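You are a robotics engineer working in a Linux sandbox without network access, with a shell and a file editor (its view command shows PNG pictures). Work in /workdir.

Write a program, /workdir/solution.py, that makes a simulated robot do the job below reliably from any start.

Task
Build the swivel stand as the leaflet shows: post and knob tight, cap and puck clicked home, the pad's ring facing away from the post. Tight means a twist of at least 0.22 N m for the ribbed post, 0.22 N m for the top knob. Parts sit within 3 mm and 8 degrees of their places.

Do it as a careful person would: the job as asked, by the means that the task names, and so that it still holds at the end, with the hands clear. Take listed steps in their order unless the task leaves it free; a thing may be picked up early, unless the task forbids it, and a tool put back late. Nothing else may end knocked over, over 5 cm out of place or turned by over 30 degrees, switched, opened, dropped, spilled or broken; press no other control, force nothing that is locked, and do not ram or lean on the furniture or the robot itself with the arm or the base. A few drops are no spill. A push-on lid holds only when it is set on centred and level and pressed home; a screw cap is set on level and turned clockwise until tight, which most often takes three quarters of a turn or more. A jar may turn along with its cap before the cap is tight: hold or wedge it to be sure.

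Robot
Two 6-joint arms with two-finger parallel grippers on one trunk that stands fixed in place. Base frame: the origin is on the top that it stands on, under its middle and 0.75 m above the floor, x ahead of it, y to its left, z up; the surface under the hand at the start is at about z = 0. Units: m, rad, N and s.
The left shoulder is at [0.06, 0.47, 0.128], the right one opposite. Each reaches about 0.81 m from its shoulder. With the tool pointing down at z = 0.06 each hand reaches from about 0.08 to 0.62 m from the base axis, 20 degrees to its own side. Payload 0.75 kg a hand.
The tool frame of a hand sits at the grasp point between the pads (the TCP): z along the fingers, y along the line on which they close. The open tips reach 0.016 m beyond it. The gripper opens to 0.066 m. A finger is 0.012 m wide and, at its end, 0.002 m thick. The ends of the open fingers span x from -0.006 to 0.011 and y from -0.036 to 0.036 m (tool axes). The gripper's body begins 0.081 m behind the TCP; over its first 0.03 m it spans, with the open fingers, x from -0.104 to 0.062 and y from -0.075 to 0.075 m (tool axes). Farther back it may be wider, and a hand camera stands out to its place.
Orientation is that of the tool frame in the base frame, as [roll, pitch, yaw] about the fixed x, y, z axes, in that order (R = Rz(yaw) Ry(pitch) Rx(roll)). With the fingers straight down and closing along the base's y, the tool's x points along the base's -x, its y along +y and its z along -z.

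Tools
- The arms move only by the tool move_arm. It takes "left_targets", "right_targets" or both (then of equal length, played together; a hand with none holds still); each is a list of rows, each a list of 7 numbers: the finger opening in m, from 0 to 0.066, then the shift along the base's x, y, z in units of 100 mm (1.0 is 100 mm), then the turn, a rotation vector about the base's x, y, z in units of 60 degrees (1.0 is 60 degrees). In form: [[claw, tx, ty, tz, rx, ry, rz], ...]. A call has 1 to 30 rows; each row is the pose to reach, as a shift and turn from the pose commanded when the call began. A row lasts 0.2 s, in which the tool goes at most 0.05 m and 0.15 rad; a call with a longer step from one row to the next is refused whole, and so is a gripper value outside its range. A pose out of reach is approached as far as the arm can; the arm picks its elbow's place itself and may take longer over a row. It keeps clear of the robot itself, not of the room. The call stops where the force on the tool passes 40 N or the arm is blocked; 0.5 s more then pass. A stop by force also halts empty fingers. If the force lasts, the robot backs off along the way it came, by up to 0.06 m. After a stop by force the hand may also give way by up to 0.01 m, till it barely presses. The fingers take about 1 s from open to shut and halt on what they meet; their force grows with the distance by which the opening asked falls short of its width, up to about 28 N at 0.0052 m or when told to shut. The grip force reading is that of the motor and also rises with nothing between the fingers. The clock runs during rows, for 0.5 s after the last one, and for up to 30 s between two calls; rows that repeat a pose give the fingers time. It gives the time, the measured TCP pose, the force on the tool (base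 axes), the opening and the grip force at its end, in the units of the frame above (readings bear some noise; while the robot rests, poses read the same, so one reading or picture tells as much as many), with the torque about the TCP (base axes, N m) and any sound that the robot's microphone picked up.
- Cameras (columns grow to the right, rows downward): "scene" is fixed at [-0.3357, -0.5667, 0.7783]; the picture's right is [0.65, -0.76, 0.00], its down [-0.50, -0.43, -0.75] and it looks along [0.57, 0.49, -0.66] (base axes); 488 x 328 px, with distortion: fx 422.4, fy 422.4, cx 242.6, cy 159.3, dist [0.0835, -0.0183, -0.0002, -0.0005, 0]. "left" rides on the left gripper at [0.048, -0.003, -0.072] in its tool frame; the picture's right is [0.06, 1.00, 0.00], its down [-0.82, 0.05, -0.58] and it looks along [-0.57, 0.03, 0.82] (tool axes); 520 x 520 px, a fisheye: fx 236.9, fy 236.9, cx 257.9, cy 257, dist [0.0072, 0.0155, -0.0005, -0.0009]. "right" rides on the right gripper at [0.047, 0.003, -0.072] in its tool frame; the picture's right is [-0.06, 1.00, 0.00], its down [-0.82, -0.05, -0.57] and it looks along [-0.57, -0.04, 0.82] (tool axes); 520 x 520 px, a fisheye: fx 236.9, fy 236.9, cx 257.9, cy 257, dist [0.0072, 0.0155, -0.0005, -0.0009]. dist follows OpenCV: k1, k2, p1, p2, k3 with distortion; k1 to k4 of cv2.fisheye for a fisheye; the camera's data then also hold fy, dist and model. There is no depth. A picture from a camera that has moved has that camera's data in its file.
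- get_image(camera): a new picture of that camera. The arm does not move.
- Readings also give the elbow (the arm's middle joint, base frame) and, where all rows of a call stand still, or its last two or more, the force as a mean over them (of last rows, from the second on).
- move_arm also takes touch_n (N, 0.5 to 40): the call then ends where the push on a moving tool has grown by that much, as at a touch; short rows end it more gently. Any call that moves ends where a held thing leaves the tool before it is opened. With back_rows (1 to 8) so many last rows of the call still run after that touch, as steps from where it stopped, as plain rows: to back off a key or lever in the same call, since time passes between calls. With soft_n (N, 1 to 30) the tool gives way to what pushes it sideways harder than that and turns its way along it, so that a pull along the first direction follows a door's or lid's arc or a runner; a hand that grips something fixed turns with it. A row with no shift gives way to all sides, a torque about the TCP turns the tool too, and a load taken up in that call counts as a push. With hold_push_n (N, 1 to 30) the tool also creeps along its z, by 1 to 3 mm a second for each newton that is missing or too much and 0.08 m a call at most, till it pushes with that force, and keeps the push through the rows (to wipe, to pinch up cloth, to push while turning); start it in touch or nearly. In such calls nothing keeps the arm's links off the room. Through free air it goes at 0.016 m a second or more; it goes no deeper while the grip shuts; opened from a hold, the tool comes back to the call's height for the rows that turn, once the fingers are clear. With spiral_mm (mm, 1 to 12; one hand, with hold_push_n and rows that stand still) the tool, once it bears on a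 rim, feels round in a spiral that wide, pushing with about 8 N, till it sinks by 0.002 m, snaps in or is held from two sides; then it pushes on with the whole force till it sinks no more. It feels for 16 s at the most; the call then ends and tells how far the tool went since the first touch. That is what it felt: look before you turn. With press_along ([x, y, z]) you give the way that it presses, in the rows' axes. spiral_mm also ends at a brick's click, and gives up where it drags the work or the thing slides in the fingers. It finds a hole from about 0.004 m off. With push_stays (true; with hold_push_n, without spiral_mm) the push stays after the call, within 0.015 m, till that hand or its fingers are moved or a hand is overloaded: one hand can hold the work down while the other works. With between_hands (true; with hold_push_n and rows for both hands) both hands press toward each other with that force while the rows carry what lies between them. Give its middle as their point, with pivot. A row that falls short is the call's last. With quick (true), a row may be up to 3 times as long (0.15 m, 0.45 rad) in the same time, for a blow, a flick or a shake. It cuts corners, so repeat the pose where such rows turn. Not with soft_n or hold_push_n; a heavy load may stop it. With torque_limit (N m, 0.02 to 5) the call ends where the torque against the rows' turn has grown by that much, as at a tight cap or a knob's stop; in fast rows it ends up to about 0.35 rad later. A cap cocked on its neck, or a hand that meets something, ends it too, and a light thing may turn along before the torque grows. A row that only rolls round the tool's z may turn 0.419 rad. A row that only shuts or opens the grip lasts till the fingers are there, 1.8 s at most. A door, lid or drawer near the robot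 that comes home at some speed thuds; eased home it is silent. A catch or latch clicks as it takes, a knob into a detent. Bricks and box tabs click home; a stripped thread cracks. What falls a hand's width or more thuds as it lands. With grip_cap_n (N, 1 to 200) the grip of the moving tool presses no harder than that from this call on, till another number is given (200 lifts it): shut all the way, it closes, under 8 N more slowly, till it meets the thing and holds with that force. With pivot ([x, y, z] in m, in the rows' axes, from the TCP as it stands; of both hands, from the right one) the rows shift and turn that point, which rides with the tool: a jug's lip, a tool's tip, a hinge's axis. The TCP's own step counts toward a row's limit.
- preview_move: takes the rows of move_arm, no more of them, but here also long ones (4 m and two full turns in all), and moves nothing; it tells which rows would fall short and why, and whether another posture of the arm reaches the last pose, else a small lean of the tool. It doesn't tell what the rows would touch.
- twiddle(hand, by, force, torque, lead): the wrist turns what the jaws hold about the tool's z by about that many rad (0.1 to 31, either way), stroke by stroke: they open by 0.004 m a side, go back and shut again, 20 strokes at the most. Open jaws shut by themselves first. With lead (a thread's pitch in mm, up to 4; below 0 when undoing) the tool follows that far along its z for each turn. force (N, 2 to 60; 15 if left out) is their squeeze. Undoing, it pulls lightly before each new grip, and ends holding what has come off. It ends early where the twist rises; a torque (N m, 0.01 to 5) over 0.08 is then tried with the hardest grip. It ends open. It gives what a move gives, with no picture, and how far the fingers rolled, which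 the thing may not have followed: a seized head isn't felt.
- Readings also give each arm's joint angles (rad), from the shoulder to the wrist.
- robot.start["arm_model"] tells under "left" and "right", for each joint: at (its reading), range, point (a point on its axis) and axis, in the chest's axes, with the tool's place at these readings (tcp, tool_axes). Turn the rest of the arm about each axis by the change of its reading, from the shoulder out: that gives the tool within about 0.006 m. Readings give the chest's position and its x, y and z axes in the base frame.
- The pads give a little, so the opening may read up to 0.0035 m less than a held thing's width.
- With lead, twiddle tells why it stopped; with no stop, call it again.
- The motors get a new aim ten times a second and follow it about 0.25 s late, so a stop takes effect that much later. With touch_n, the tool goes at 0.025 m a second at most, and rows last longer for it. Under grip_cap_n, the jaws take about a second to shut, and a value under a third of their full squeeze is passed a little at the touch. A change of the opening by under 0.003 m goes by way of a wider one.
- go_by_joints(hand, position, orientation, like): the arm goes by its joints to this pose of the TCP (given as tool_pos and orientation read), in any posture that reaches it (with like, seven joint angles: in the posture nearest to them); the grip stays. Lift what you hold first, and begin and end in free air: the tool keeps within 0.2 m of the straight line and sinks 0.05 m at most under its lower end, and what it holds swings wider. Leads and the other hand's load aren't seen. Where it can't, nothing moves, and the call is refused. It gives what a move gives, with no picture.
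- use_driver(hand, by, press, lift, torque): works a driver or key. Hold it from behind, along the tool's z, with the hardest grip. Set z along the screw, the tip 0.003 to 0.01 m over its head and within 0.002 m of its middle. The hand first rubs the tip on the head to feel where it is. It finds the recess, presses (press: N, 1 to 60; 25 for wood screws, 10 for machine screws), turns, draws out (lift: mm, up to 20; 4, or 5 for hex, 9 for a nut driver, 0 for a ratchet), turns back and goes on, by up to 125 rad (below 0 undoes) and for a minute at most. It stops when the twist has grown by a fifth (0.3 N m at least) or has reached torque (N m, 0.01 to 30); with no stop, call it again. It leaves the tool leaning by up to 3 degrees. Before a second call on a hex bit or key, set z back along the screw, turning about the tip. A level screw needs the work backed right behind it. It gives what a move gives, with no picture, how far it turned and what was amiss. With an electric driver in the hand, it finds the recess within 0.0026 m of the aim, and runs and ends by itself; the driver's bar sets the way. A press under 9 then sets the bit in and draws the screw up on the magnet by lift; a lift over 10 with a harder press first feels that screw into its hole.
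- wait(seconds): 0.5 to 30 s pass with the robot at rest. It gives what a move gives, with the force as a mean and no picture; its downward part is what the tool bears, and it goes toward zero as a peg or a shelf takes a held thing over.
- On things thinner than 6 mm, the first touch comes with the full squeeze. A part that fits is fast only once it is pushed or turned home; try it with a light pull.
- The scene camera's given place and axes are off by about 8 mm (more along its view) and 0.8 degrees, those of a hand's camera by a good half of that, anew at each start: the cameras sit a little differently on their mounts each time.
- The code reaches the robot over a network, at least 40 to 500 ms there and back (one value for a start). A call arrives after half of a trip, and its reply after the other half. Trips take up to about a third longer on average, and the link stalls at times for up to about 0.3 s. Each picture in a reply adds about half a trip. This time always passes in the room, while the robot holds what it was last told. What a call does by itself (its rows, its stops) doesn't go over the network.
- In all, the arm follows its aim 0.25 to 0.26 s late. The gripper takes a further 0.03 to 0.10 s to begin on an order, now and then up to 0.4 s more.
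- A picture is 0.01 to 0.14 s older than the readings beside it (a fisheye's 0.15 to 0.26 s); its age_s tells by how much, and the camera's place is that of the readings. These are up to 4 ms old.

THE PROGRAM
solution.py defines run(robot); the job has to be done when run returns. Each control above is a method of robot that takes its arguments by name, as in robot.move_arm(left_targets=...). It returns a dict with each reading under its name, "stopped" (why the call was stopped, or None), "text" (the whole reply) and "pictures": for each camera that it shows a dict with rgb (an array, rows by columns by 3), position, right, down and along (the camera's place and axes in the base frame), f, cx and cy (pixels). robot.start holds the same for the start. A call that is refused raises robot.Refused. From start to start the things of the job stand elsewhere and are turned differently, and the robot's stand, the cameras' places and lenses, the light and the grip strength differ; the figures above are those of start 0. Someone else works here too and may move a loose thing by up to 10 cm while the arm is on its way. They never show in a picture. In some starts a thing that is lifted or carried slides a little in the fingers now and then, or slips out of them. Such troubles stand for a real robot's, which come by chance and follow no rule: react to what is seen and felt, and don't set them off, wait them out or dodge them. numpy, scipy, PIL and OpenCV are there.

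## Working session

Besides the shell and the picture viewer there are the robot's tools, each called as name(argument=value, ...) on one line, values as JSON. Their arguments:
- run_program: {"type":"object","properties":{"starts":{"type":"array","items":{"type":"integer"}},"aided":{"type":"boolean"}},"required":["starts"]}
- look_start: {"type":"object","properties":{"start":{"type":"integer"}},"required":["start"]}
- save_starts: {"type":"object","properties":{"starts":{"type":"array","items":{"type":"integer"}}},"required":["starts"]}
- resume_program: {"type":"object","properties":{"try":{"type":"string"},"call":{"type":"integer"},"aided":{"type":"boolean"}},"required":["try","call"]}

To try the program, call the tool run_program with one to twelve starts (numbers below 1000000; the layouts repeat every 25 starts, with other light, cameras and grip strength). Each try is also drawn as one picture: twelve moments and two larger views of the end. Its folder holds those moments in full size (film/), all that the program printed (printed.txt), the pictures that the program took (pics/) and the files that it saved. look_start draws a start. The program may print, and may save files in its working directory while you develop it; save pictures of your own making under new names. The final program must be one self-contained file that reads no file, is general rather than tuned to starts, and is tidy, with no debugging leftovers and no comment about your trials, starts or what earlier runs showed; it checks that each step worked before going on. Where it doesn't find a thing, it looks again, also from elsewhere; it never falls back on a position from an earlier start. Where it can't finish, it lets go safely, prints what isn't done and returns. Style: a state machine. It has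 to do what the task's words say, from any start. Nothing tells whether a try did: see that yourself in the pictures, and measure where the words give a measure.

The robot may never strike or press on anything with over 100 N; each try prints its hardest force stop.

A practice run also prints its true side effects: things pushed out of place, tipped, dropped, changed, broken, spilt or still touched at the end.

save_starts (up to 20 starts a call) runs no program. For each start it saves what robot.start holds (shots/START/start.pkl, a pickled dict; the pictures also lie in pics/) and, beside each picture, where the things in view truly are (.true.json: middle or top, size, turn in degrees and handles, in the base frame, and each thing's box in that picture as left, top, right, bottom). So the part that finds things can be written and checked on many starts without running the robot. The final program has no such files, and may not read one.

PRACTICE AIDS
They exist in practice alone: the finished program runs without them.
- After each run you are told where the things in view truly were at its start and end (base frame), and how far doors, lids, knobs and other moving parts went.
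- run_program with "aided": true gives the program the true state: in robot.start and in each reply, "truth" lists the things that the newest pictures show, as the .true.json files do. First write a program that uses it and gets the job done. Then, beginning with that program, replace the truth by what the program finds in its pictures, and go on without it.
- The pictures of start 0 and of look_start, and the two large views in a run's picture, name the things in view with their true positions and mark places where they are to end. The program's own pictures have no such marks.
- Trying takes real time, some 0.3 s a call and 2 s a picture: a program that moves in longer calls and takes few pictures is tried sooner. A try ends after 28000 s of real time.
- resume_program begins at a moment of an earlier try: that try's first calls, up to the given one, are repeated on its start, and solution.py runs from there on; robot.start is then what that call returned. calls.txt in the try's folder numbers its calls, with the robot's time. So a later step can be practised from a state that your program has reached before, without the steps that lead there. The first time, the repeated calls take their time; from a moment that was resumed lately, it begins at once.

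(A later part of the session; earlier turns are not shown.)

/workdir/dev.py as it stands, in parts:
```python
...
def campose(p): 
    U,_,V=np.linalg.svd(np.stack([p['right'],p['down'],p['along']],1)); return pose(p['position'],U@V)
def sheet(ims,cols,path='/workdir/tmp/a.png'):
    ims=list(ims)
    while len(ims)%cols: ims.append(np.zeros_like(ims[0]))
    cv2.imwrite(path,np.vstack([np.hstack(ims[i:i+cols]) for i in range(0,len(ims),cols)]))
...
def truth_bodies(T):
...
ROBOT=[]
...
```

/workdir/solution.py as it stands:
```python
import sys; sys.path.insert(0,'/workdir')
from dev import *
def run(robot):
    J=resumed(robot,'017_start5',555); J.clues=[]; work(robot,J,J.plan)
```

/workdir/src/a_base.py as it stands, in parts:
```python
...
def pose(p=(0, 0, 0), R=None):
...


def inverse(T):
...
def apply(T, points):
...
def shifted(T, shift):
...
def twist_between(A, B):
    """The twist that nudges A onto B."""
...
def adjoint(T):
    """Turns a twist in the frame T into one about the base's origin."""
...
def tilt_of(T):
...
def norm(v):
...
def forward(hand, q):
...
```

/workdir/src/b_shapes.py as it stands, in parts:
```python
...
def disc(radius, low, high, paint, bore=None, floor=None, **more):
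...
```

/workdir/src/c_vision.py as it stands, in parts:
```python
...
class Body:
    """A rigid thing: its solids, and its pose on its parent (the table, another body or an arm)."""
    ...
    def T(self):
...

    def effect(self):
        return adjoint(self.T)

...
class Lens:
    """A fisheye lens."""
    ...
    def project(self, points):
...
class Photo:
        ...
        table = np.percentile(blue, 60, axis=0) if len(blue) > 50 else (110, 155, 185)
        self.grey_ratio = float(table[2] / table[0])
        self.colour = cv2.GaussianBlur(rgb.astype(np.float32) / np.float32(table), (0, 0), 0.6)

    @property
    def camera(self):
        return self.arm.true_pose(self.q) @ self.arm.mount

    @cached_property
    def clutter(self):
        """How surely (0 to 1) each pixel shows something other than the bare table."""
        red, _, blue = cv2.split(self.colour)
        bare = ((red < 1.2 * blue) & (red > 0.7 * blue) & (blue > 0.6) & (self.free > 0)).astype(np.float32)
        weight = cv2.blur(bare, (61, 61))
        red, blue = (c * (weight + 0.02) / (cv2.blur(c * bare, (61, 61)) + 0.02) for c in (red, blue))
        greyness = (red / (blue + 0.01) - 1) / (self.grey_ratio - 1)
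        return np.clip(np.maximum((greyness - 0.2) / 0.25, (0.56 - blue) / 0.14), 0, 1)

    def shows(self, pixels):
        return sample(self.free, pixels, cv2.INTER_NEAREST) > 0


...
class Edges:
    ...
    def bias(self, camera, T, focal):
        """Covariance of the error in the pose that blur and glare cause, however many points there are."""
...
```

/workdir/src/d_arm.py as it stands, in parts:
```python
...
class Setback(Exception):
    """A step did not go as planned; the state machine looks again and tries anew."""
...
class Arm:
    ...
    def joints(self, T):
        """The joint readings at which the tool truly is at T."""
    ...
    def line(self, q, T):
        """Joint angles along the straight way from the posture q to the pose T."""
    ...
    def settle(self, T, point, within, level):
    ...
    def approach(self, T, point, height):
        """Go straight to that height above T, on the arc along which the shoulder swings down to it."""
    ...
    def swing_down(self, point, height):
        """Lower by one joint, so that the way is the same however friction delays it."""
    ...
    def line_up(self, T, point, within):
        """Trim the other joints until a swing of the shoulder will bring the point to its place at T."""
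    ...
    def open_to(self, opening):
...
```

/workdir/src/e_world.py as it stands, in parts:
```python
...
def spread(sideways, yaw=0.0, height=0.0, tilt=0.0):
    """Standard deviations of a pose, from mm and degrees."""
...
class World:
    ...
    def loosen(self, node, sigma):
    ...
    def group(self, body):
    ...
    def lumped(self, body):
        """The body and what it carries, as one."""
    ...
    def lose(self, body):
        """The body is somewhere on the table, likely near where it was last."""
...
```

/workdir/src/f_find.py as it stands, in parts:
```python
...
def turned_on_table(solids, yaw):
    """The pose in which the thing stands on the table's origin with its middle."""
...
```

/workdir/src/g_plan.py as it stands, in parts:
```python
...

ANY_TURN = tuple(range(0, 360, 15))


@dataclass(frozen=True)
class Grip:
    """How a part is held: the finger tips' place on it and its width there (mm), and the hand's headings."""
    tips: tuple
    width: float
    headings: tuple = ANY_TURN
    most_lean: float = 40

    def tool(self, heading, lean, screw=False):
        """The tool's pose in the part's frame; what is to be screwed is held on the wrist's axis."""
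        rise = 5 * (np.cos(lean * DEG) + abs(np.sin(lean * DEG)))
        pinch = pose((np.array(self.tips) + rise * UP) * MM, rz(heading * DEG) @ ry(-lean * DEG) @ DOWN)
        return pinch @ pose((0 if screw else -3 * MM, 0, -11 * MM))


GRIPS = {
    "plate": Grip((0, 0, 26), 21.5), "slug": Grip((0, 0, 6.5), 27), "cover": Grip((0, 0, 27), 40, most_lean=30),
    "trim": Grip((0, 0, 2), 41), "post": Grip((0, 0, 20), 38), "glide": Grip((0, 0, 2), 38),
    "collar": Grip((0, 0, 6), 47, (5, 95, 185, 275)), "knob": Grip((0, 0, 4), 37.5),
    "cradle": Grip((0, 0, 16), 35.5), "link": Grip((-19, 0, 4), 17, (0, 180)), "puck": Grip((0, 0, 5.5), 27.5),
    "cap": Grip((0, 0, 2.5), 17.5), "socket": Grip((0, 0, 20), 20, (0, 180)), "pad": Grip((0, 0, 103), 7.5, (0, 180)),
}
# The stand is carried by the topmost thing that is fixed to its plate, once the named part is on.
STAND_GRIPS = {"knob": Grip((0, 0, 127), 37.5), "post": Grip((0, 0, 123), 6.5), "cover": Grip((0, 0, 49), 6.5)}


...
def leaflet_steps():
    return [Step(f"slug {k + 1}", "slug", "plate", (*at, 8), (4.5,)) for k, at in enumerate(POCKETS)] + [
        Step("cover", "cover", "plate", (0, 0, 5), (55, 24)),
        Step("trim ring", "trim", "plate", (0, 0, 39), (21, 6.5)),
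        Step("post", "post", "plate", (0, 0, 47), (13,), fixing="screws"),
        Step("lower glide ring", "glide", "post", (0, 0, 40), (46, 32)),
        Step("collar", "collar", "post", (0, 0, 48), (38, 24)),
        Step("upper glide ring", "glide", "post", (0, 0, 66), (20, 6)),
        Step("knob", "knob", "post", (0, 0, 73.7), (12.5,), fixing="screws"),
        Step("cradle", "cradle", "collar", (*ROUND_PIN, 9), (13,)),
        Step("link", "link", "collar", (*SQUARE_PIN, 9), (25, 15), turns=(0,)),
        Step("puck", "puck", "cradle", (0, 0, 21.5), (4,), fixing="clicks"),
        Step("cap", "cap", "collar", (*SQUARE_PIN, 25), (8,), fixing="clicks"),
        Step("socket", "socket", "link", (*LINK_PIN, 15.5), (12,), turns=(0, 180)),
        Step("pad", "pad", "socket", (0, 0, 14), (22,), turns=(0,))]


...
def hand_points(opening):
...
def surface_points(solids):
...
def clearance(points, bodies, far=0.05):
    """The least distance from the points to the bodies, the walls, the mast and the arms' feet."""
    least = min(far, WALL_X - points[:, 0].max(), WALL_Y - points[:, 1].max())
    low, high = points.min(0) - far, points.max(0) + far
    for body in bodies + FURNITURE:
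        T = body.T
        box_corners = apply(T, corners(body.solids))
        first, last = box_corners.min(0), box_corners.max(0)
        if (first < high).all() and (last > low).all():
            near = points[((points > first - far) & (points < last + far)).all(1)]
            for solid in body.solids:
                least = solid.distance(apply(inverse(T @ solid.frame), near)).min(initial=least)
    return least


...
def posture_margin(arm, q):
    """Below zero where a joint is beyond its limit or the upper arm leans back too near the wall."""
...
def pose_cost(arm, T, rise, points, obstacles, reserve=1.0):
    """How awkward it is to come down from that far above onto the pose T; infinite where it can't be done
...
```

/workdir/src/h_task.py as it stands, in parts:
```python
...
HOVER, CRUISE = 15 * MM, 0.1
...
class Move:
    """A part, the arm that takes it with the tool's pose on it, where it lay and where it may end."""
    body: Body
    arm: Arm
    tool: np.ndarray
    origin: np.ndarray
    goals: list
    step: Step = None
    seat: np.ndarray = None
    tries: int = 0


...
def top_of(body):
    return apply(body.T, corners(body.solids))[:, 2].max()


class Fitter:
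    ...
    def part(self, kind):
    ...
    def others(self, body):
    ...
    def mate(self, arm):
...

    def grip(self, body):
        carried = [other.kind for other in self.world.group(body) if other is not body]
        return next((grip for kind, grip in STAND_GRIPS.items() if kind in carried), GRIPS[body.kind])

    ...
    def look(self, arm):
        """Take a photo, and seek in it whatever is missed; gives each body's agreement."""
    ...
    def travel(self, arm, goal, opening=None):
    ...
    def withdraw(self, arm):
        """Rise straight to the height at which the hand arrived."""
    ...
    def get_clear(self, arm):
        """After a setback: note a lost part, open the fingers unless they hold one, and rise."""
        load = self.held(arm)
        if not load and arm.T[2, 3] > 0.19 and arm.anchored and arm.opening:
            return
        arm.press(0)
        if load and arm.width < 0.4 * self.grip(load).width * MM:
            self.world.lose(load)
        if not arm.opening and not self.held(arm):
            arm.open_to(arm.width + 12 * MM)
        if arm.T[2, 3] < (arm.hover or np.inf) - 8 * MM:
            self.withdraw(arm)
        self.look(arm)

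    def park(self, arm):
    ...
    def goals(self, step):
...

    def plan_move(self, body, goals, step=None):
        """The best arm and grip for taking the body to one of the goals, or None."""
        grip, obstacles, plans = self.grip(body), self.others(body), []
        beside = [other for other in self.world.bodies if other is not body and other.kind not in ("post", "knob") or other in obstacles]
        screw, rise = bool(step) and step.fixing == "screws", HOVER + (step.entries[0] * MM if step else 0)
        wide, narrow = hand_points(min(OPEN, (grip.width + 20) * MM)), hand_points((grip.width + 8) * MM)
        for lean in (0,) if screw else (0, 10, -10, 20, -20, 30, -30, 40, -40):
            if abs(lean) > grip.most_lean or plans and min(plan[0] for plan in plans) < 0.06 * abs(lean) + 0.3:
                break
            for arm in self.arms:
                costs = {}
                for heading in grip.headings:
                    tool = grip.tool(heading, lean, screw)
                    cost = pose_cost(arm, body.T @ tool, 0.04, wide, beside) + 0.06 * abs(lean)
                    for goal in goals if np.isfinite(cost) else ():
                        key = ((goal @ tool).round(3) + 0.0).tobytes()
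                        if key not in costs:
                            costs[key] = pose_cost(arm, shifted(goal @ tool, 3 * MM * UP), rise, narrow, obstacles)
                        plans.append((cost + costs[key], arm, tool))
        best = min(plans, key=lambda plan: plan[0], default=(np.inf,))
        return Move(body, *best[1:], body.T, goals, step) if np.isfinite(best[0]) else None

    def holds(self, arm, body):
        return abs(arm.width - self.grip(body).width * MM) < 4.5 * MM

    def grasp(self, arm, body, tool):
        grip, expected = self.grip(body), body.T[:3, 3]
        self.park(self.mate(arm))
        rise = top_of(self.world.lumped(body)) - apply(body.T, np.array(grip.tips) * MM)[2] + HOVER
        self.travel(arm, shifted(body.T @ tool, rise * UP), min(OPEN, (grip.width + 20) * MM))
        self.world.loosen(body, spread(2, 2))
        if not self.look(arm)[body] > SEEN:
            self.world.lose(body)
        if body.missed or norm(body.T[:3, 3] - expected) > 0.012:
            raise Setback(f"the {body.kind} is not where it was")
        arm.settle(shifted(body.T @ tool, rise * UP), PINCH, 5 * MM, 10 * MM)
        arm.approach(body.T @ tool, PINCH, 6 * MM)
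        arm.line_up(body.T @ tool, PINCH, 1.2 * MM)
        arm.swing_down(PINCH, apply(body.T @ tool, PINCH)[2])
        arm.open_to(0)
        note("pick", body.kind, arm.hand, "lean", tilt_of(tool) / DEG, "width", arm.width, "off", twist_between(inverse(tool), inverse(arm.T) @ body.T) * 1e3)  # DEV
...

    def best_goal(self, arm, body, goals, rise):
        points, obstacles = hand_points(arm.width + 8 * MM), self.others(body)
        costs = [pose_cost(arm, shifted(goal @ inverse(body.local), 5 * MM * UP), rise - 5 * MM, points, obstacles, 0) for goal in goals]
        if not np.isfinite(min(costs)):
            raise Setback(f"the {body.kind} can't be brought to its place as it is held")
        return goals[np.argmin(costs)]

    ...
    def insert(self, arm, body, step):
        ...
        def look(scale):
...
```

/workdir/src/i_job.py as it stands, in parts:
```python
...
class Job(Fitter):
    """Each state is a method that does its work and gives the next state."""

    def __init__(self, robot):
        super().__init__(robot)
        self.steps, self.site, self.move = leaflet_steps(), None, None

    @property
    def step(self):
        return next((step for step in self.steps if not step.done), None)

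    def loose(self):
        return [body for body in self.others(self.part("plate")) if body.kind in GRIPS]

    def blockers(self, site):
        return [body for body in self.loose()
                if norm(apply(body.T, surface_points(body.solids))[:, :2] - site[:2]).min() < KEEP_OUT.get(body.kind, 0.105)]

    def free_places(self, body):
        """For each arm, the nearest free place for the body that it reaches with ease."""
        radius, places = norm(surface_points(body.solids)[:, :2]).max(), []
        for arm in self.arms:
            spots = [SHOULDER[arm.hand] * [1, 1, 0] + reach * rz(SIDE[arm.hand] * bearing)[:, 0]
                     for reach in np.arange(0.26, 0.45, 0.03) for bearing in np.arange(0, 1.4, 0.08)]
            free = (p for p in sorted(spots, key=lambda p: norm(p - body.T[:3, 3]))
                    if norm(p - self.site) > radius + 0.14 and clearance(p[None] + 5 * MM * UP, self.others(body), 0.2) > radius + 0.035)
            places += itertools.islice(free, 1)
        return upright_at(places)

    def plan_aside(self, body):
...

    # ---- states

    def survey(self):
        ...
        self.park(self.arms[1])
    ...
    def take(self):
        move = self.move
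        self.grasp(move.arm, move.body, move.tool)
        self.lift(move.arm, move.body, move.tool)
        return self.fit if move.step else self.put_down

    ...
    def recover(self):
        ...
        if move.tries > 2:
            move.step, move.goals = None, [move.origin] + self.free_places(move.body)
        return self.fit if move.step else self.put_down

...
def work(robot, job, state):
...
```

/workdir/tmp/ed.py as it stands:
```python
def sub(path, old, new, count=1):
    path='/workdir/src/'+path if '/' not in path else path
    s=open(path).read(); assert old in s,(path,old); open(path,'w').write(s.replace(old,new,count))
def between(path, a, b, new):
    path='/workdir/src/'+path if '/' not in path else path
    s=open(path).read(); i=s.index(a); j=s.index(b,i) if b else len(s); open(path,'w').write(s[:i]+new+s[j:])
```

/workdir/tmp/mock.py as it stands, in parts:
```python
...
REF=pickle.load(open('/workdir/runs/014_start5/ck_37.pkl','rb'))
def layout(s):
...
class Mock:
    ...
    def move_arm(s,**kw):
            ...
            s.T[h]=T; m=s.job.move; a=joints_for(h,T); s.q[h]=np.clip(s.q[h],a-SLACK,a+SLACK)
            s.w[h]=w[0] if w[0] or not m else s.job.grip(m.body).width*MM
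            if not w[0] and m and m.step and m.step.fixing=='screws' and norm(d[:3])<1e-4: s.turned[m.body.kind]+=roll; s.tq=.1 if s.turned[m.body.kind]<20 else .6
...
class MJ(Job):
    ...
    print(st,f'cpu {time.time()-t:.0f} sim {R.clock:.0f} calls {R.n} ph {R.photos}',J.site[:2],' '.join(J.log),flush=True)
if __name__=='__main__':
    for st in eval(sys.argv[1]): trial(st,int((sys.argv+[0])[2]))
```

```bash
cd /workdir && export OPENBLAS_NUM_THREADS=1 && cat > tmp/lay.py <<'E'
import sys; sys.path.insert(0,'/workdir/tmp')
from mock import *
# plan of all layouts on top of each other
K=750; im=np.full((int(.85*K),int(1.3*K),3),255,np.uint8)
def P(p): return (int((.65-p[1])*K),int((.76-p[0])*K))
col=dict(plate=(0,0,0),cover=(90,90,90),slug=(200,100,0),trim=(200,200,0),glide=(0,160,0),collar=(0,0,200),link=(200,0,200),socket=(0,120,220),pad=(0,0,0),cradle=(120,0,60),post=(0,200,200),knob=(255,0,0),cap=(0,0,255),puck=(0,255,0))
for h in HANDS:
    for r in (.1,.4,.5,.55,.6): cv2.circle(im,P(SHOULDER[h]),int(r*K),(210,210,210),1)
for s in range(25):
    for b in truth_bodies(layout(s)):
        cv2.putText(im,b.kind[:2]+str(s),P(b.T[:3,3]),0,.33,col[b.kind],1,cv2.LINE_AA); cv2.circle(im,P(b.T[:3,3]),2,col[b.kind],-1)
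        if b.kind=='link': cv2.line(im,P(b.T[:3,3]),P(apply(b.T,(-.09,0,0))),col['link'],1)
for p in apply(REF.part('leaflet').T,surface_points(SHAPES['leaflet'])): cv2.circle(im,P(p),1,(0,0,0),-1)
cv2.imwrite('tmp/a.png',im)
print([(s,[(t['centre'],t['yaw']) for t in layout(s) if 'leaflet' in t['name']]) for s in range(25)])
E
python3 tmp/lay.py
```

```text
[(0, []), (1, []), (2, []), (3, []), (4, []), (5, []), (6, []), (7, []), (8, []), (9, []), (10, []), (11, []), (12, []), (13, []), (14, []), (15, []), (16, []), (17, []), (18, []), (19, []), (20, []), (21, []), (22, []), (23, []), (24, [])]
```

View /workdir/tmp/a.png

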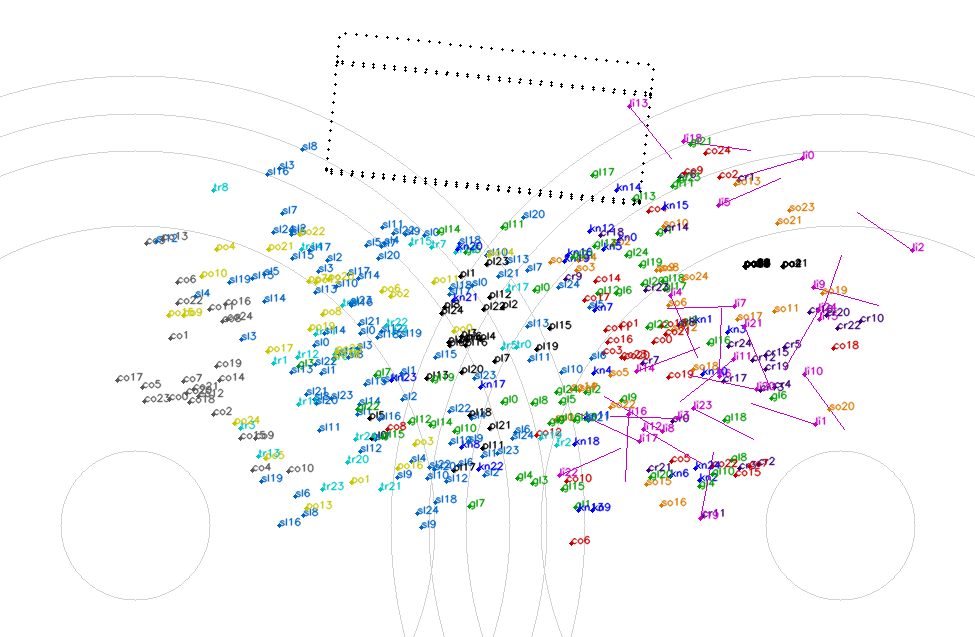

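resume_program(try="017_start5", call=555, aided=true)

```text
start 5: the program ran to its end; ended at 914 s after 66 calls; force stops 0; side effects: none; picture: runs/019_start5/film.png
truly, at the start (base frame, m): round base plate middle [0.202, 0.157, 0.03], turned -74.0 degrees; steel slug middle [0.447, 0.262, 0.007], turned -30.0 degrees; steel slug middle [0.433, 0.162, 0.007], turned 156.0 degrees; steel slug middle [0.35, -0.136, 0.007], turned -99.0 degrees; steel slug middle [0.394, 0.298, 0.007], turned 3.0 degrees; base cover middle [0.243, 0.46, 0.017], turned -144.0 degrees; silver trim ring middle [0.296, -0.02, 0.004], turned -103.0 degrees; white glide ring middle [0.223, -0.097, 0.004], turned -125.0 degrees; white glide ring middle [0.423, 0.029, 0.004], turned 107.0 degrees; two armed collar middle [0.148, -0.261, 0.017], turned -80.0 degrees; pinned link middle [0.504, -0.349, 0.014], turned 113.0 degrees; pad socket middle [0.259, -0.164, 0.018], turned -98.0 degrees; ring marked pad middle [0.405, -0.343, 0.069], turned -90.0 degrees; watch cradle middle [0.297, -0.396, 0.013], turned -110.0 degrees; ribbed post middle [0.149, 0.296, 0.043], turned 114.0 degrees; top knob middle [0.428, -0.154, 0.01], turned -133.0 degrees
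truly, at the end (base frame, m): round base plate middle [0.18, -0.011, 0.03], turned -100.0 degrees; base cover middle [0.179, -0.011, 0.022], turned 133.0 degrees; silver trim ring middle [0.18, -0.011, 0.043], turned -141.0 degrees; white glide ring middle [0.18, -0.011, 0.117], turned 75.0 degrees; two armed collar middle [0.196, -0.012, 0.112], turned -14.0 degrees; pinned link middle [0.504, -0.349, 0.014], turned 113.0 degrees; pad socket middle [0.259, -0.164, 0.018], turned -98.0 degrees; ring marked pad middle [0.405, -0.343, 0.069], turned -90.0 degrees; watch cradle middle [0.225, 0.021, 0.118], turned -100.0 degrees; ribbed post middle [0.18, -0.011, 0.09], turned 70.0 degrees; top knob middle [0.18, -0.011, 0.131], turned -136.0 degrees; red pin cap middle [0.309, 0.113, 0.006], turned 44.0 degrees; white watch puck middle [0.441, -0.088, 0.006], turned -33.0 degrees; spare link middle [0.32, -0.785, 0.008], turned 4.0 degrees; lead hank middle [0.461, -0.78, 0.011], turned -5.0 degrees
Not done: ['link', 'puck', 'cap', 'socket', 'pad']
```

```bash
cd /workdir; grep -v " roll \|CHECK" runs/019_start5/notes.txt | cut -c1-150 | head -130
```

```text
[557]       refit holder 0.556 1.0 [ -0.82   1.92   0.     0.     0.   -19.38]
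[557]    search [('plate', 0.83)]
[557]       refit collar 0.356 0.691 [    0.06     0.18     0.04    -5.46    -1.06 -1560.13]
[562] pick plate right lean 0.0 width 0.036 off [-2.53  0.45 -1.07 -0.52 -7.66  3.16]
[564]       refit leaflet 0.43 0.73 [ 0.04 -0.25  0.   -0.   -0.    5.15]
[564]    in hand 0.727 [ -3.29   0.48  -1.15  -2.01 -12.31   2.3 ]
[571]    set down 0.75 est-true [0.8 0.1 0. ] tilt 0.0/0
[577] pick cradle right lean 0.0 width 0.035 off [ 0.99  0.32 -0.33 -1.26  5.34  0.01]
[579]    in hand 0.838 [ 0.8  -0.01 -0.05 -0.27 -9.67 -0.  ]
[581]       look right 0.803 0.736 [ 1.98  0.02 21.97] est-true [ 1.4 -0.4  0.2] tilt 0.1/1
[585]       look right 0.799 0.749 [ 0.17  0.06 18.82] est-true [ 1.7  0.4 -0.9] tilt 0.9/0
[586]    peck [ 0.17  0.06 18.82] [-0.19  0.99 10.88] entry 13.0 F [0.2, 1.0, 2.4]
[587]       look right 0.805 0.718 [-0.15  0.79 10.85] est-true [1.3 0.2 0.1] tilt 0.3/1
[588]    down [ 0.05  0.77 -0.23] F [0.7, 4.2, 6.1]
[592]    seen 0.85 [-0.06  0.07  0.12  4.85 -0.71 -0.  ] ([0.225, 0.021, 0.118], [0.105, 0.13], -100.0, 0)
[592] SETBACK no way is found to go on
[594] SETBACK no way is found to go on
[596] SETBACK no way is found to go on
[598] SETBACK no way is found to go on
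[600] SETBACK no way is found to go on
[602] SETBACK no way is found to go on
[604] SETBACK no way is found to go on
[606] SETBACK no way is found to go on
[608] SETBACK no way is found to go on
[610] SETBACK no way is found to go on
[612] SETBACK no way is found to go on
[614] SETBACK no way is found to go on
[616] SETBACK no way is found to go on
[618] SETBACK no way is found to go on
[620] SETBACK no way is found to go on
```

```bash
cd /workdir && export OPENBLAS_NUM_THREADS=1 && cat > tmp/why.py <<'E'
import sys; sys.path.insert(0,'/workdir')
from dev import *
def why(J,body,T,grip,rise=0.04,extra=20,leans=(0,10,-10,20,-20,30,-30,40,-40)):
    pts=hand_points(min(OPEN,(grip.width+extra)*MM))
    for arm in J.arms:
        for h in grip.headings:
            out=[]
            for lean in leans:
                G=T@grip.tool(h,lean); m=min(posture_margin(arm,arm.joints(shifted(G,z*UP))) for z in (0,rise))
                if m<0.06: continue
                P=np.vstack([apply(G,pts)+z*UP for z in np.arange(0,rise+.01,.015)])
                c,k=min((clearance(P,[b]),b.kind) for b in J.others(body)); out.append(f'{lean}:m{m:.2f},{k}{c*1e3:.0f}')
            if out: print(arm.hand,h,*out)
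if __name__=='__main__':
    J=pickle.load(open('runs/019_start5/ck_592.pkl','rb')); b=J.part('link')
    for x in (-19,-45,-70): print(x); why(J,b,b.T,replace(GRIPS['link'],tips=(x,0,4)))
    print('goal'); why(J,b,J.goals(J.step)[0],GRIPS['link'],extra=8)
E
python3 tmp/why.py; python3 -c "
import cv2,numpy as np,glob
ims=[cv2.imread(f) for f in sorted(glob.glob('runs/014_start5/film/*'))]; print(ims[0].shape)
cv2.imwrite('tmp/a.png',np.vstack([np.hstack([ims[2],ims[4]]),np.hstack([ims[7],ims[0]])]))"
```

```text
-19
right 0 0:m0.64,pad1 10:m0.68,pad-1 -10:m0.64,pad-2 20:m0.65,pad5 -20:m0.67,pad-3 30:m0.60,pad12 -30:m0.64,pad-3 40:m0.53,pad19 -40:m0.58,pad-3
right 180 0:m0.64,pad-2 10:m0.64,pad-3 -10:m0.68,pad-1 20:m0.67,pad-3 -20:m0.64,pad-0 30:m0.65,pad-2 -30:m0.59,pad7 40:m0.59,pad-3 -40:m0.52,pad15
-45
right 0 0:m0.64,pad3 10:m0.67,pad9 -10:m0.63,pad-3 20:m0.63,pad16 -20:m0.65,pad-3 30:m0.57,pad23 -30:m0.65,pad-3 40:m0.50,pad32 -40:m0.60,pad-3
right 180 0:m0.65,pad-3 10:m0.63,pad-2 -10:m0.66,pad3 20:m0.65,pad-2 -20:m0.62,pad10 30:m0.65,pad-2 -30:m0.56,pad18 40:m0.61,pad-3 -40:m0.49,pad25
-70
right 0 0:m0.65,pad13 10:m0.65,pad19 -10:m0.62,pad5 20:m0.60,pad26 -20:m0.63,pad-3 30:m0.54,pad38 -30:m0.65,pad-3 40:m0.47,cap50 -40:m0.61,pad-3
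right 180 0:m0.66,pad7 10:m0.62,pad-1 -10:m0.64,pad13 20:m0.63,pad-3 -20:m0.60,pad20 30:m0.66,pad-3 -30:m0.53,pad29 40:m0.61,pad-3 -40:m0.46,pad43
goal
left 0 0:m0.27,knob-3 10:m0.46,knob-5 20:m0.61,knob-7 30:m0.66,knob-6 40:m0.67,cap-30
left 180 0:m0.31,knob-5 -10:m0.49,knob-6 -20:m0.63,cap-12 -30:m0.66,cap-29 -40:m0.67,cap-26
right 0 0:m0.71,knob-3 10:m0.71,knob-5 -10:m0.69,knob1 20:m0.70,knob-7 -20:m0.65,collar4 30:m0.67,knob-6 -30:m0.60,collar4 40:m0.62,cap-30 -40:m0.54,collar4
right 180 0:m0.71,knob-5 10:m0.69,knob-1 -10:m0.72,knob-6 20:m0.65,knob2 -20:m0.70,cap-12 30:m0.60,collar3 -30:m0.67,cap-29 40:m0.54,collar3 -40:m0.62,cap-26
(400, 640, 3)
```

View /workdir/tmp/a.png

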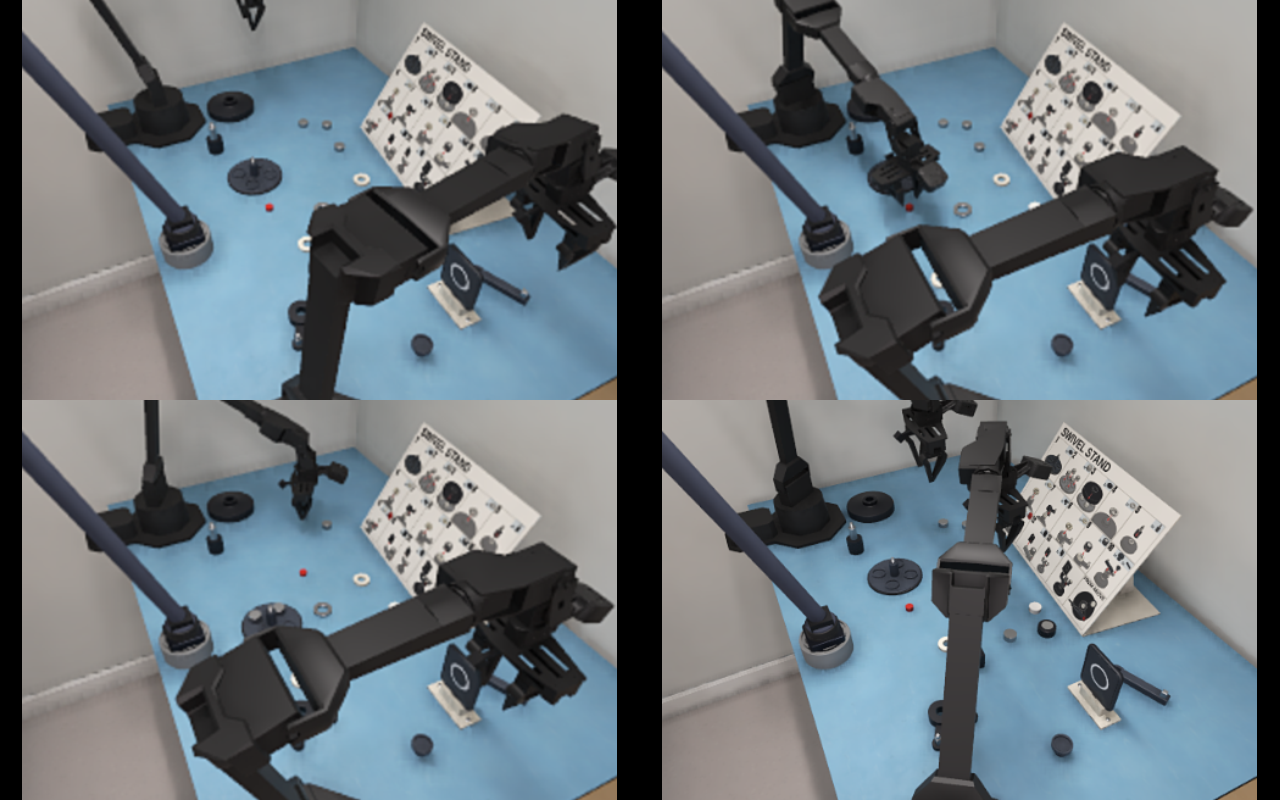

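```bash
cd /workdir && export OPENBLAS_NUM_THREADS=1 && cat > tmp/near.py <<'E'
import sys; sys.path.insert(0,'/workdir')
from dev import *
import json
# closest recorded views of some kinds
ims=[]
cand={k:[] for k in sys.argv[1:]}
for d in sorted(glob.glob('runs/00[5-9]*')):
    s=int(d.split('start')[-1]); B=truth_bodies(json.load(open(f'shots/{s}/pics/000_scene.true.json'))['things'])
    for f in glob.glob(d+'/pics/*_right.json')+glob.glob(d+'/pics/*_left.json'):
        p=json.load(open(f))
        for b in B:
            if b.kind in cand:
                v=apply(inverse(campose(p))@b.T,(0,0,.012))
                if v[2]>.75*norm(v): cand[b.kind].append((norm(v),f,Lens(p).project(v)))
for k,c in cand.items():
    used=[]
    for dist,f,u in sorted(c,key=lambda x:x[0]):
        if used.count(f[:16])>=1: continue
        used.append(f[:16]); h=.03*237/dist; s=150/h
        im=cv2.imread(f[:-4]+'png'); ims.append(cv2.warpAffine((255*(im/255.)**.5).astype(np.uint8),np.array([[-s,0,150+s*u[0]],[0,-s,150+s*u[1]]]),(300,300),flags=cv2.INTER_CUBIC))
        if len(used)==4: break
sheet(ims,4)
E
python3 tmp/near.py link socket collar
```

```text
(no output)
```

View /workdir/tmp/a.png

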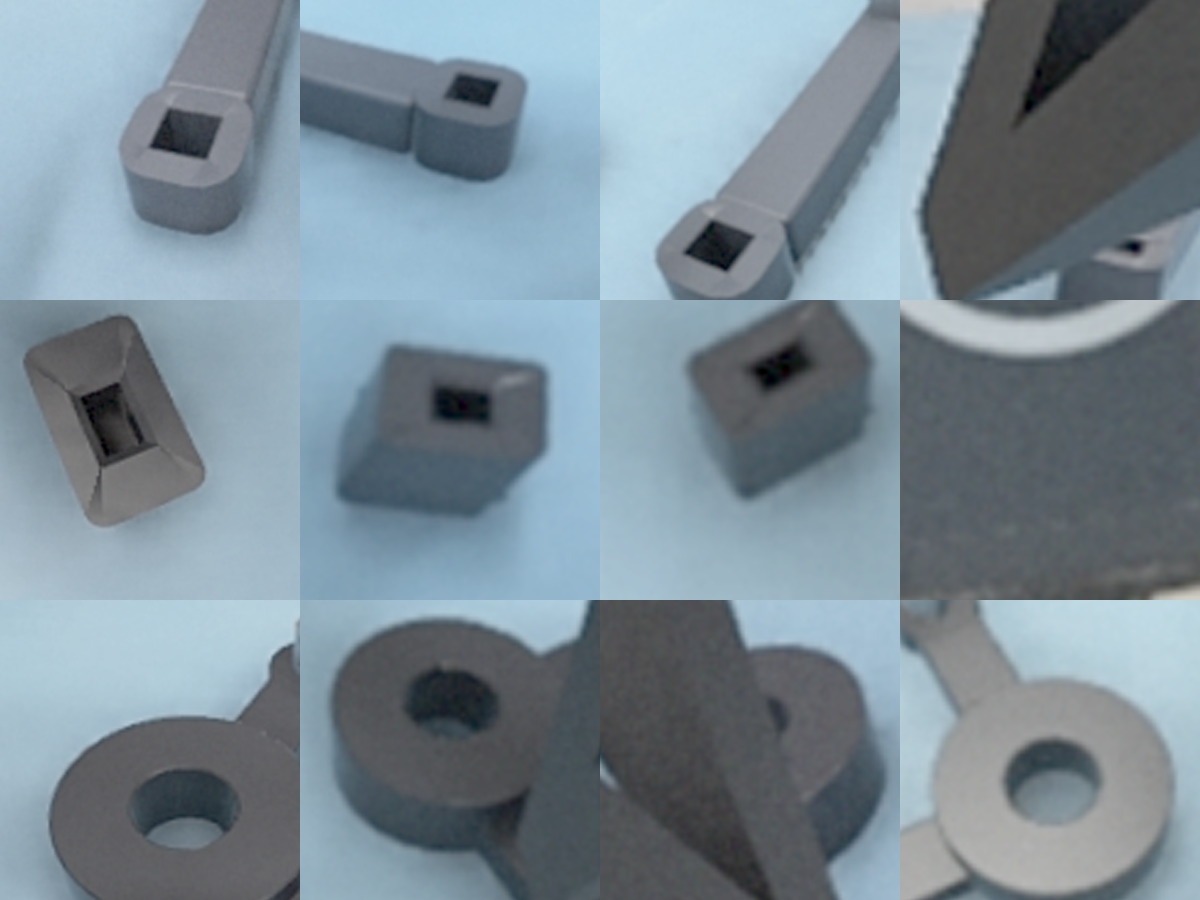

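```bash
cd /workdir && export OPENBLAS_NUM_THREADS=1 && python3 - <<'E'
import sys; sys.path.insert(0,'/workdir/tmp')
from ed import *
between('g_plan.py','GRIPS = {','# The stand is carried','''GRIPS = {
    "plate": [Grip((0, 0, 26), 21.5)], "slug": [Grip((0, 0, 6.5), 27)], "cover": [Grip((0, 0, 27), 40, most_lean=30)],
    "trim": [Grip((0, 0, 2), 41)], "post": [Grip((0, 0, 20), 38)], "glide": [Grip((0, 0, 2), 38)],
    "collar": [Grip((0, 0, 6), 47, (5, 95, 185, 275))], "knob": [Grip((0, 0, 4), 37.5)],
    "cradle": [Grip((0, 0, 16), 35.5)], "puck": [Grip((0, 0, 5.5), 27.5)], "cap": [Grip((0, 0, 2.5), 17.5)],
    "link": [Grip((0, 0, 4), 21, (0, 180))] + [Grip((x, 0, 4), 17, (0, 180), fits=False) for x in (-45, -72)],
    "socket": [Grip((0, 0, 22), 20, (0, 180)), Grip((0, 0, 22), 31.5, (90, 270))],
    "pad": [Grip((0, 0, 103), 7.5, (0, 180))],
}
''')
sub('g_plan.py','    most_lean: float = 40\n','    most_lean: float = 40\n    fits: bool = True\n')
sub('g_plan.py','''and the hand's headings."""''','''and the hand's headings.
    Some grips will only do for carrying it, not for fitting it."""''')
sub('g_plan.py','(*ROUND_PIN, 9), (13,)','(*ROUND_PIN, 9.6), (12.5,)')
sub('g_plan.py','(*SQUARE_PIN, 9), (25, 15)','(*SQUARE_PIN, 9.6), (24.5, 15)')
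sub('g_plan.py','(*SQUARE_PIN, 25), (8,)','(*SQUARE_PIN, 25.5), (8.5,)')
sub('h_task.py','    arm: Arm\n    tool','    arm: Arm\n    grip: Grip\n    tool')
sub('h_task.py','''    def grip(self, body):''','''    def grips(self, body):''')
sub('h_task.py','next((grip for kind, grip in STAND_GRIPS','next(([grip] for kind, grip in STAND_GRIPS')
between('h_task.py','    def plan_move','    def best_goal','''    def plan_move(self, body, goals, step=None):
        """The best arm and grip for taking the body to one of the goals, or None."""
        screw, rise = bool(step) and step.fixing == "screws", HOVER + (step.entries[0] * MM if step else 0)
        obstacles, best, least = self.others(body), None, np.inf
        beside = obstacles + [other for other in self.world.group(body) if other.kind not in (body.kind, "post", "knob")]
        for lean, grip, arm in itertools.product((0,) if screw else LEANS, self.grips(body), self.arms):
            if abs(lean) > grip.most_lean or step and not grip.fits or least < 0.06 * abs(lean) + 0.3:
                continue
            wide, narrow, known = hand_points(grip.opening), hand_points((grip.width + 8) * MM), {}
            for heading in grip.headings:
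                tool = grip.tool(heading, lean, screw)
                cost = pose_cost(arm, body.T @ tool, 0.04, wide, beside) + 0.06 * abs(lean)
                for goal in goals if cost < least else ():
                    key = ((goal @ tool).round(3) + 0.0).tobytes()
                    if key not in known:
                        known[key] = pose_cost(arm, shifted(goal @ tool, 3 * MM * UP), rise, narrow, obstacles)
                    if cost + known[key] < least:
                        best, least = Move(body, arm, grip, tool, body.T, goals, step), cost + known[key]
        return best

    def grasp(self, move):
        arm, body, grip, tool = move.arm, move.body, move.grip, move.tool
        self.park(self.mate(arm))
        rise = top_of(self.world.lumped(body)) - apply(body.T, np.array(grip.tips) * MM)[2] + HOVER
        self.travel(arm, shifted(body.T @ tool, rise * UP), grip.opening)
        self.world.loosen(body, spread(2, 2))
        if not self.look(arm)[body] > SEEN:
            self.world.lose(body)
        if body.missed or norm((body.T - move.origin)[:3, 3]) > 0.012:
            raise Setback(f"the {body.kind} is not where it was")
        arm.settle(shifted(body.T @ tool, rise * UP), PINCH, 5 * MM, 10 * MM)
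        arm.approach(body.T @ tool, PINCH, 6 * MM)
        arm.line_up(body.T @ tool, PINCH, 1.2 * MM)
        arm.swing_down(PINCH, apply(body.T @ tool, PINCH)[2])
        arm.open_to(0)
        note("pick", body.kind, arm.hand, "lean", tilt_of(tool) / DEG, "width", arm.width, "off", twist_between(inverse(tool), inverse(arm.T) @ body.T) * 1e3)  # DEV
        if abs(arm.width - grip.width * MM) > 4.5 * MM:
            raise Setback(f"the fingers missed the {body.kind}")

    def lift(self, move):
        arm, body = move.arm, move.body
        local, wanted, tips = inverse(arm.T) @ body.T, inverse(move.tool), np.array(move.grip.tips) * MM
        between_pads = shifted(wanted, (apply(local, tips) - apply(wanted, tips)) * [1, 0, 1])
        self.world.put(body, arm, between_pads, spread(1, 2, 0.7, 1.5))
        self.withdraw(arm)
        seen = self.look(arm)
        note("   in hand", seen.get(body), twist_between(wanted, body.local) * 1e3)  # DEV

''')
sub('g_plan.py','''    def tool(self, heading''','''    @property
    def opening(self):
        return min(OPEN, (self.width + 20) * MM)

    def tool(self, heading''')
sub('g_plan.py','ANY_TURN = tuple(range(0, 360, 15))\n','ANY_TURN = tuple(range(0, 360, 15))\nLEANS = (0, 10, -10, 20, -20, 30, -30, 40, -40)\n')
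sub('h_task.py','arm.width < 0.4 * self.grip(load).width * MM','arm.width < 2.5 * MM')
sub('i_job.py','''        move = self.move
        self.grasp(move.arm, move.body, move.tool)
        self.lift(move.arm, move.body, move.tool)
        return self.fit if move.step else self.put_down''','''        self.grasp(self.move)
        self.lift(self.move)
        return self.fit if self.move.step else self.put_down''')
sub('tmp/mock.py','s.job.grip(m.body).width','m.grip.width')
E
cat > tmp/mock2.py <<'E'
import sys; sys.path.insert(0,'/workdir/tmp')
from mock import *
def from_ck(path,chaos=0,state='plan'):
    J=pickle.load(open(path,'rb')); J.__class__=MJ; st=int(path.split('start')[1].split('/')[0]); R=Mock(st%25,chaos); ROBOT[:]=[R]; R.job=J; J.log=[]; J.clues=[]
    for old,new in zip(J.steps,leaflet_steps()):
        for k in ('seat','entries','turns','fixing','carrier'): setattr(old,k,getattr(new,k))
    for b in J.world.bodies: b.solids=SHAPES[b.kind]
    for a in J.arms: a.robot=R; R.T[a.hand]=forward(a.hand,a.q); R.q[a.hand]=a.q; a.aim=a.q.copy(); a.bias[:]=0; a.slack=SLACK.copy(); R.w[a.hand]=a.width
    def note(*a):
        if a[0]=='SETBACK' and J.log[-1:]!=['!'+str(a[1])[:45]]: J.log.append('!'+str(a[1])[:45])
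        assert len(J.log)<90,J.log
    dev.note=note; dev.print=lambda *a: J.log.append(' '.join(map(str,a)))
    t=time.time(); work(R,J,getattr(J,state))
    print(st,f'cpu {time.time()-t:.0f} sim {R.clock:.0f}',J.site[:2],' '.join(J.log),flush=True); return J
if __name__=='__main__': from_ck(sys.argv[1])
E
python3 tmp/mock2.py runs/019_start5/ck_592.pkl; sed -i "s/'017_start5',555/'019_start5',592/" solution.py
```

```text
5 cpu 5 sim 19 [ 0.18 -0.01] !no way is found to go on Not done: ['link', 'puck', 'cap', 'socket', 'pad']
```

```bash
cd /workdir && export OPENBLAS_NUM_THREADS=1 && cat > tmp/x.py <<'E'
import sys; sys.path.insert(0,'/workdir/tmp')
from why import *
J=pickle.load(open('runs/019_start5/ck_592.pkl','rb')); b=J.part('link')
print([g[:3,3] for g in J.free_places(b)[::24]])
why(J,b,J.goals(J.step)[0],GRIPS['link'][0],extra=8)
E
python3 tmp/x.py
```

```text
[array([0.38, 0.27, 0.  ])]
left 0 0:m0.13,collar4 10:m0.38,collar4 20:m0.55,knob2 30:m0.63,knob-2 40:m0.65,cap-14
left 180 0:m0.18,collar4 -10:m0.41,knob4 -20:m0.58,knob-1 -30:m0.64,cap-10 -40:m0.65,cap-21
right 0 0:m0.71,collar4 10:m0.72,collar4 -10:m0.67,collar5 20:m0.72,knob2 -20:m0.63,collar6 30:m0.69,knob-2 -30:m0.57,collar6 40:m0.65,cap-14 -40:m0.50,collar5
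right 180 0:m0.71,collar4 10:m0.68,collar6 -10:m0.72,knob4 20:m0.63,collar5 -20:m0.72,knob-1 30:m0.57,collar5 -30:m0.69,cap-10 40:m0.50,collar5 -40:m0.66,cap-21
```

```bash
cd /workdir && export OPENBLAS_NUM_THREADS=1 && python3 - <<'E'
import sys; sys.path.insert(0,'/workdir/tmp')
from ed import *
between('i_job.py','    def free_places','    # ---- states','''    def free_places(self, body, arms):
        """Poses for the body on one free spot after another, the roomiest and nearest first."""
        others = self.others(body) + [Body("site", [disc(110, 0, 20, DARK)], pose(self.site))]
        outline, start = surface_points(body.solids), body.T[:3, 3]
        turned = [turned_on_table(body.solids, a * DEG) for a in ANY_TURN]
        enough = norm(apply(turned[0], outline)[:, :2]).max() + 0.04

        def merit(spot):
            room, head_room = clearance(spot[None], others, enough), clearance(spot[None] + 0.11 * UP, others, 0.15)
            return 12 * room + 4 * head_room - norm(spot - start)

        spots, offered = [SHOULDER[arm.hand] * [1, 1, 0] + reach * rz(SIDE[arm.hand] * bearing)[:, 0] for arm in arms
                          for reach in np.arange(0.26, 0.48, 0.03) for bearing in np.arange(0, 1.4, 0.08)], [start]
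        for spot in sorted(spots, key=merit, reverse=True):
            if norm(np.array(offered) - spot).min() > 0.06:
                offered.append(spot)
                yield [shifted(T, spot) for T in turned if clearance(apply(T, outline) + spot, others) > 0.015]

    def plan_aside(self, body):
        spots = itertools.islice(self.free_places(body, self.arms), 8)
        return next(filter(None, (self.plan_move(body, places) for places in spots)), None)

''')
sub('i_job.py','[move.origin] + self.free_places(move.body)','[move.origin] + next(self.free_places(move.body, [move.arm]))')
sub('c_vision.py','''    def effect(self):
        return adjoint(self.T)''','''    @cached_property
    def corners(self):
        return corners(self.solids)

    def effect(self):
        return adjoint(self.T)''')
sub('g_plan.py','apply(T, corners(body.solids))','apply(T, body.corners)')
sub('h_task.py','apply(body.T, corners(body.solids))','apply(body.T, body.corners)')
sub('f_find.py','body.T, corners(body.solids))','body.T, body.corners)')
E
python3 tmp/mock2.py runs/019_start5/ck_592.pkl
```

```text
5 cpu 2 sim 190 [ 0.18 -0.01] link>:r link:r10 puck:r cap:l10 socket:r pad:r Not done: []
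```

resume_program(try="019_start5", call=592, aided=true)

```text
start 5: the program ran to its end; ended at 1127 s after 140 calls; force stops 0; side effects: none; picture: runs/020_start5/film.png
truly, at the start (base frame, m): round base plate middle [0.202, 0.157, 0.03], turned -74.0 degrees; steel slug middle [0.447, 0.262, 0.007], turned -30.0 degrees; steel slug middle [0.433, 0.162, 0.007], turned 156.0 degrees; steel slug middle [0.35, -0.136, 0.007], turned -99.0 degrees; steel slug middle [0.394, 0.298, 0.007], turned 3.0 degrees; base cover middle [0.243, 0.46, 0.017], turned -144.0 degrees; silver trim ring middle [0.296, -0.02, 0.004], turned -103.0 degrees; white glide ring middle [0.223, -0.097, 0.004], turned -125.0 degrees; white glide ring middle [0.423, 0.029, 0.004], turned 107.0 degrees; two armed collar middle [0.148, -0.261, 0.017], turned -80.0 degrees; pinned link middle [0.504, -0.349, 0.014], turned 113.0 degrees; pad socket middle [0.259, -0.164, 0.018], turned -98.0 degrees; ring marked pad middle [0.405, -0.343, 0.069], turned -90.0 degrees; watch cradle middle [0.297, -0.396, 0.013], turned -110.0 degrees; ribbed post middle [0.149, 0.296, 0.043], turned 114.0 degrees; top knob middle [0.428, -0.154, 0.01], turned -133.0 degrees
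truly, at the end (base frame, m): round base plate middle [0.18, -0.011, 0.03], turned -100.0 degrees; base cover middle [0.18, -0.01, 0.022], turned 133.0 degrees; silver trim ring middle [0.18, -0.011, 0.043], turned -141.0 degrees; white glide ring middle [0.18, -0.011, 0.091], turned -109.0 degrees; white glide ring middle [0.18, -0.011, 0.117], turned 75.0 degrees; two armed collar middle [0.196, -0.012, 0.112], turned -14.0 degrees; pinned link middle [0.171, -0.046, 0.117], turned -14.0 degrees; pad socket middle [0.126, -0.035, 0.135], turned -14.0 degrees; ring marked pad middle [0.123, -0.036, 0.193], turned 166.0 degrees; watch cradle middle [0.225, 0.021, 0.118], turned -101.0 degrees; ribbed post middle [0.18, -0.011, 0.09], turned 71.0 degrees; top knob middle [0.18, -0.011, 0.131], turned -136.0 degrees; red pin cap middle [0.214, -0.056, 0.128], turned 14.0 degrees; white watch puck middle [0.225, 0.021, 0.132], turned -15.0 degrees; spare link middle [0.32, -0.785, 0.008], turned 4.0 degrees; lead hank middle [0.461, -0.78, 0.011], turned -5.0 degrees
Not done: []
```

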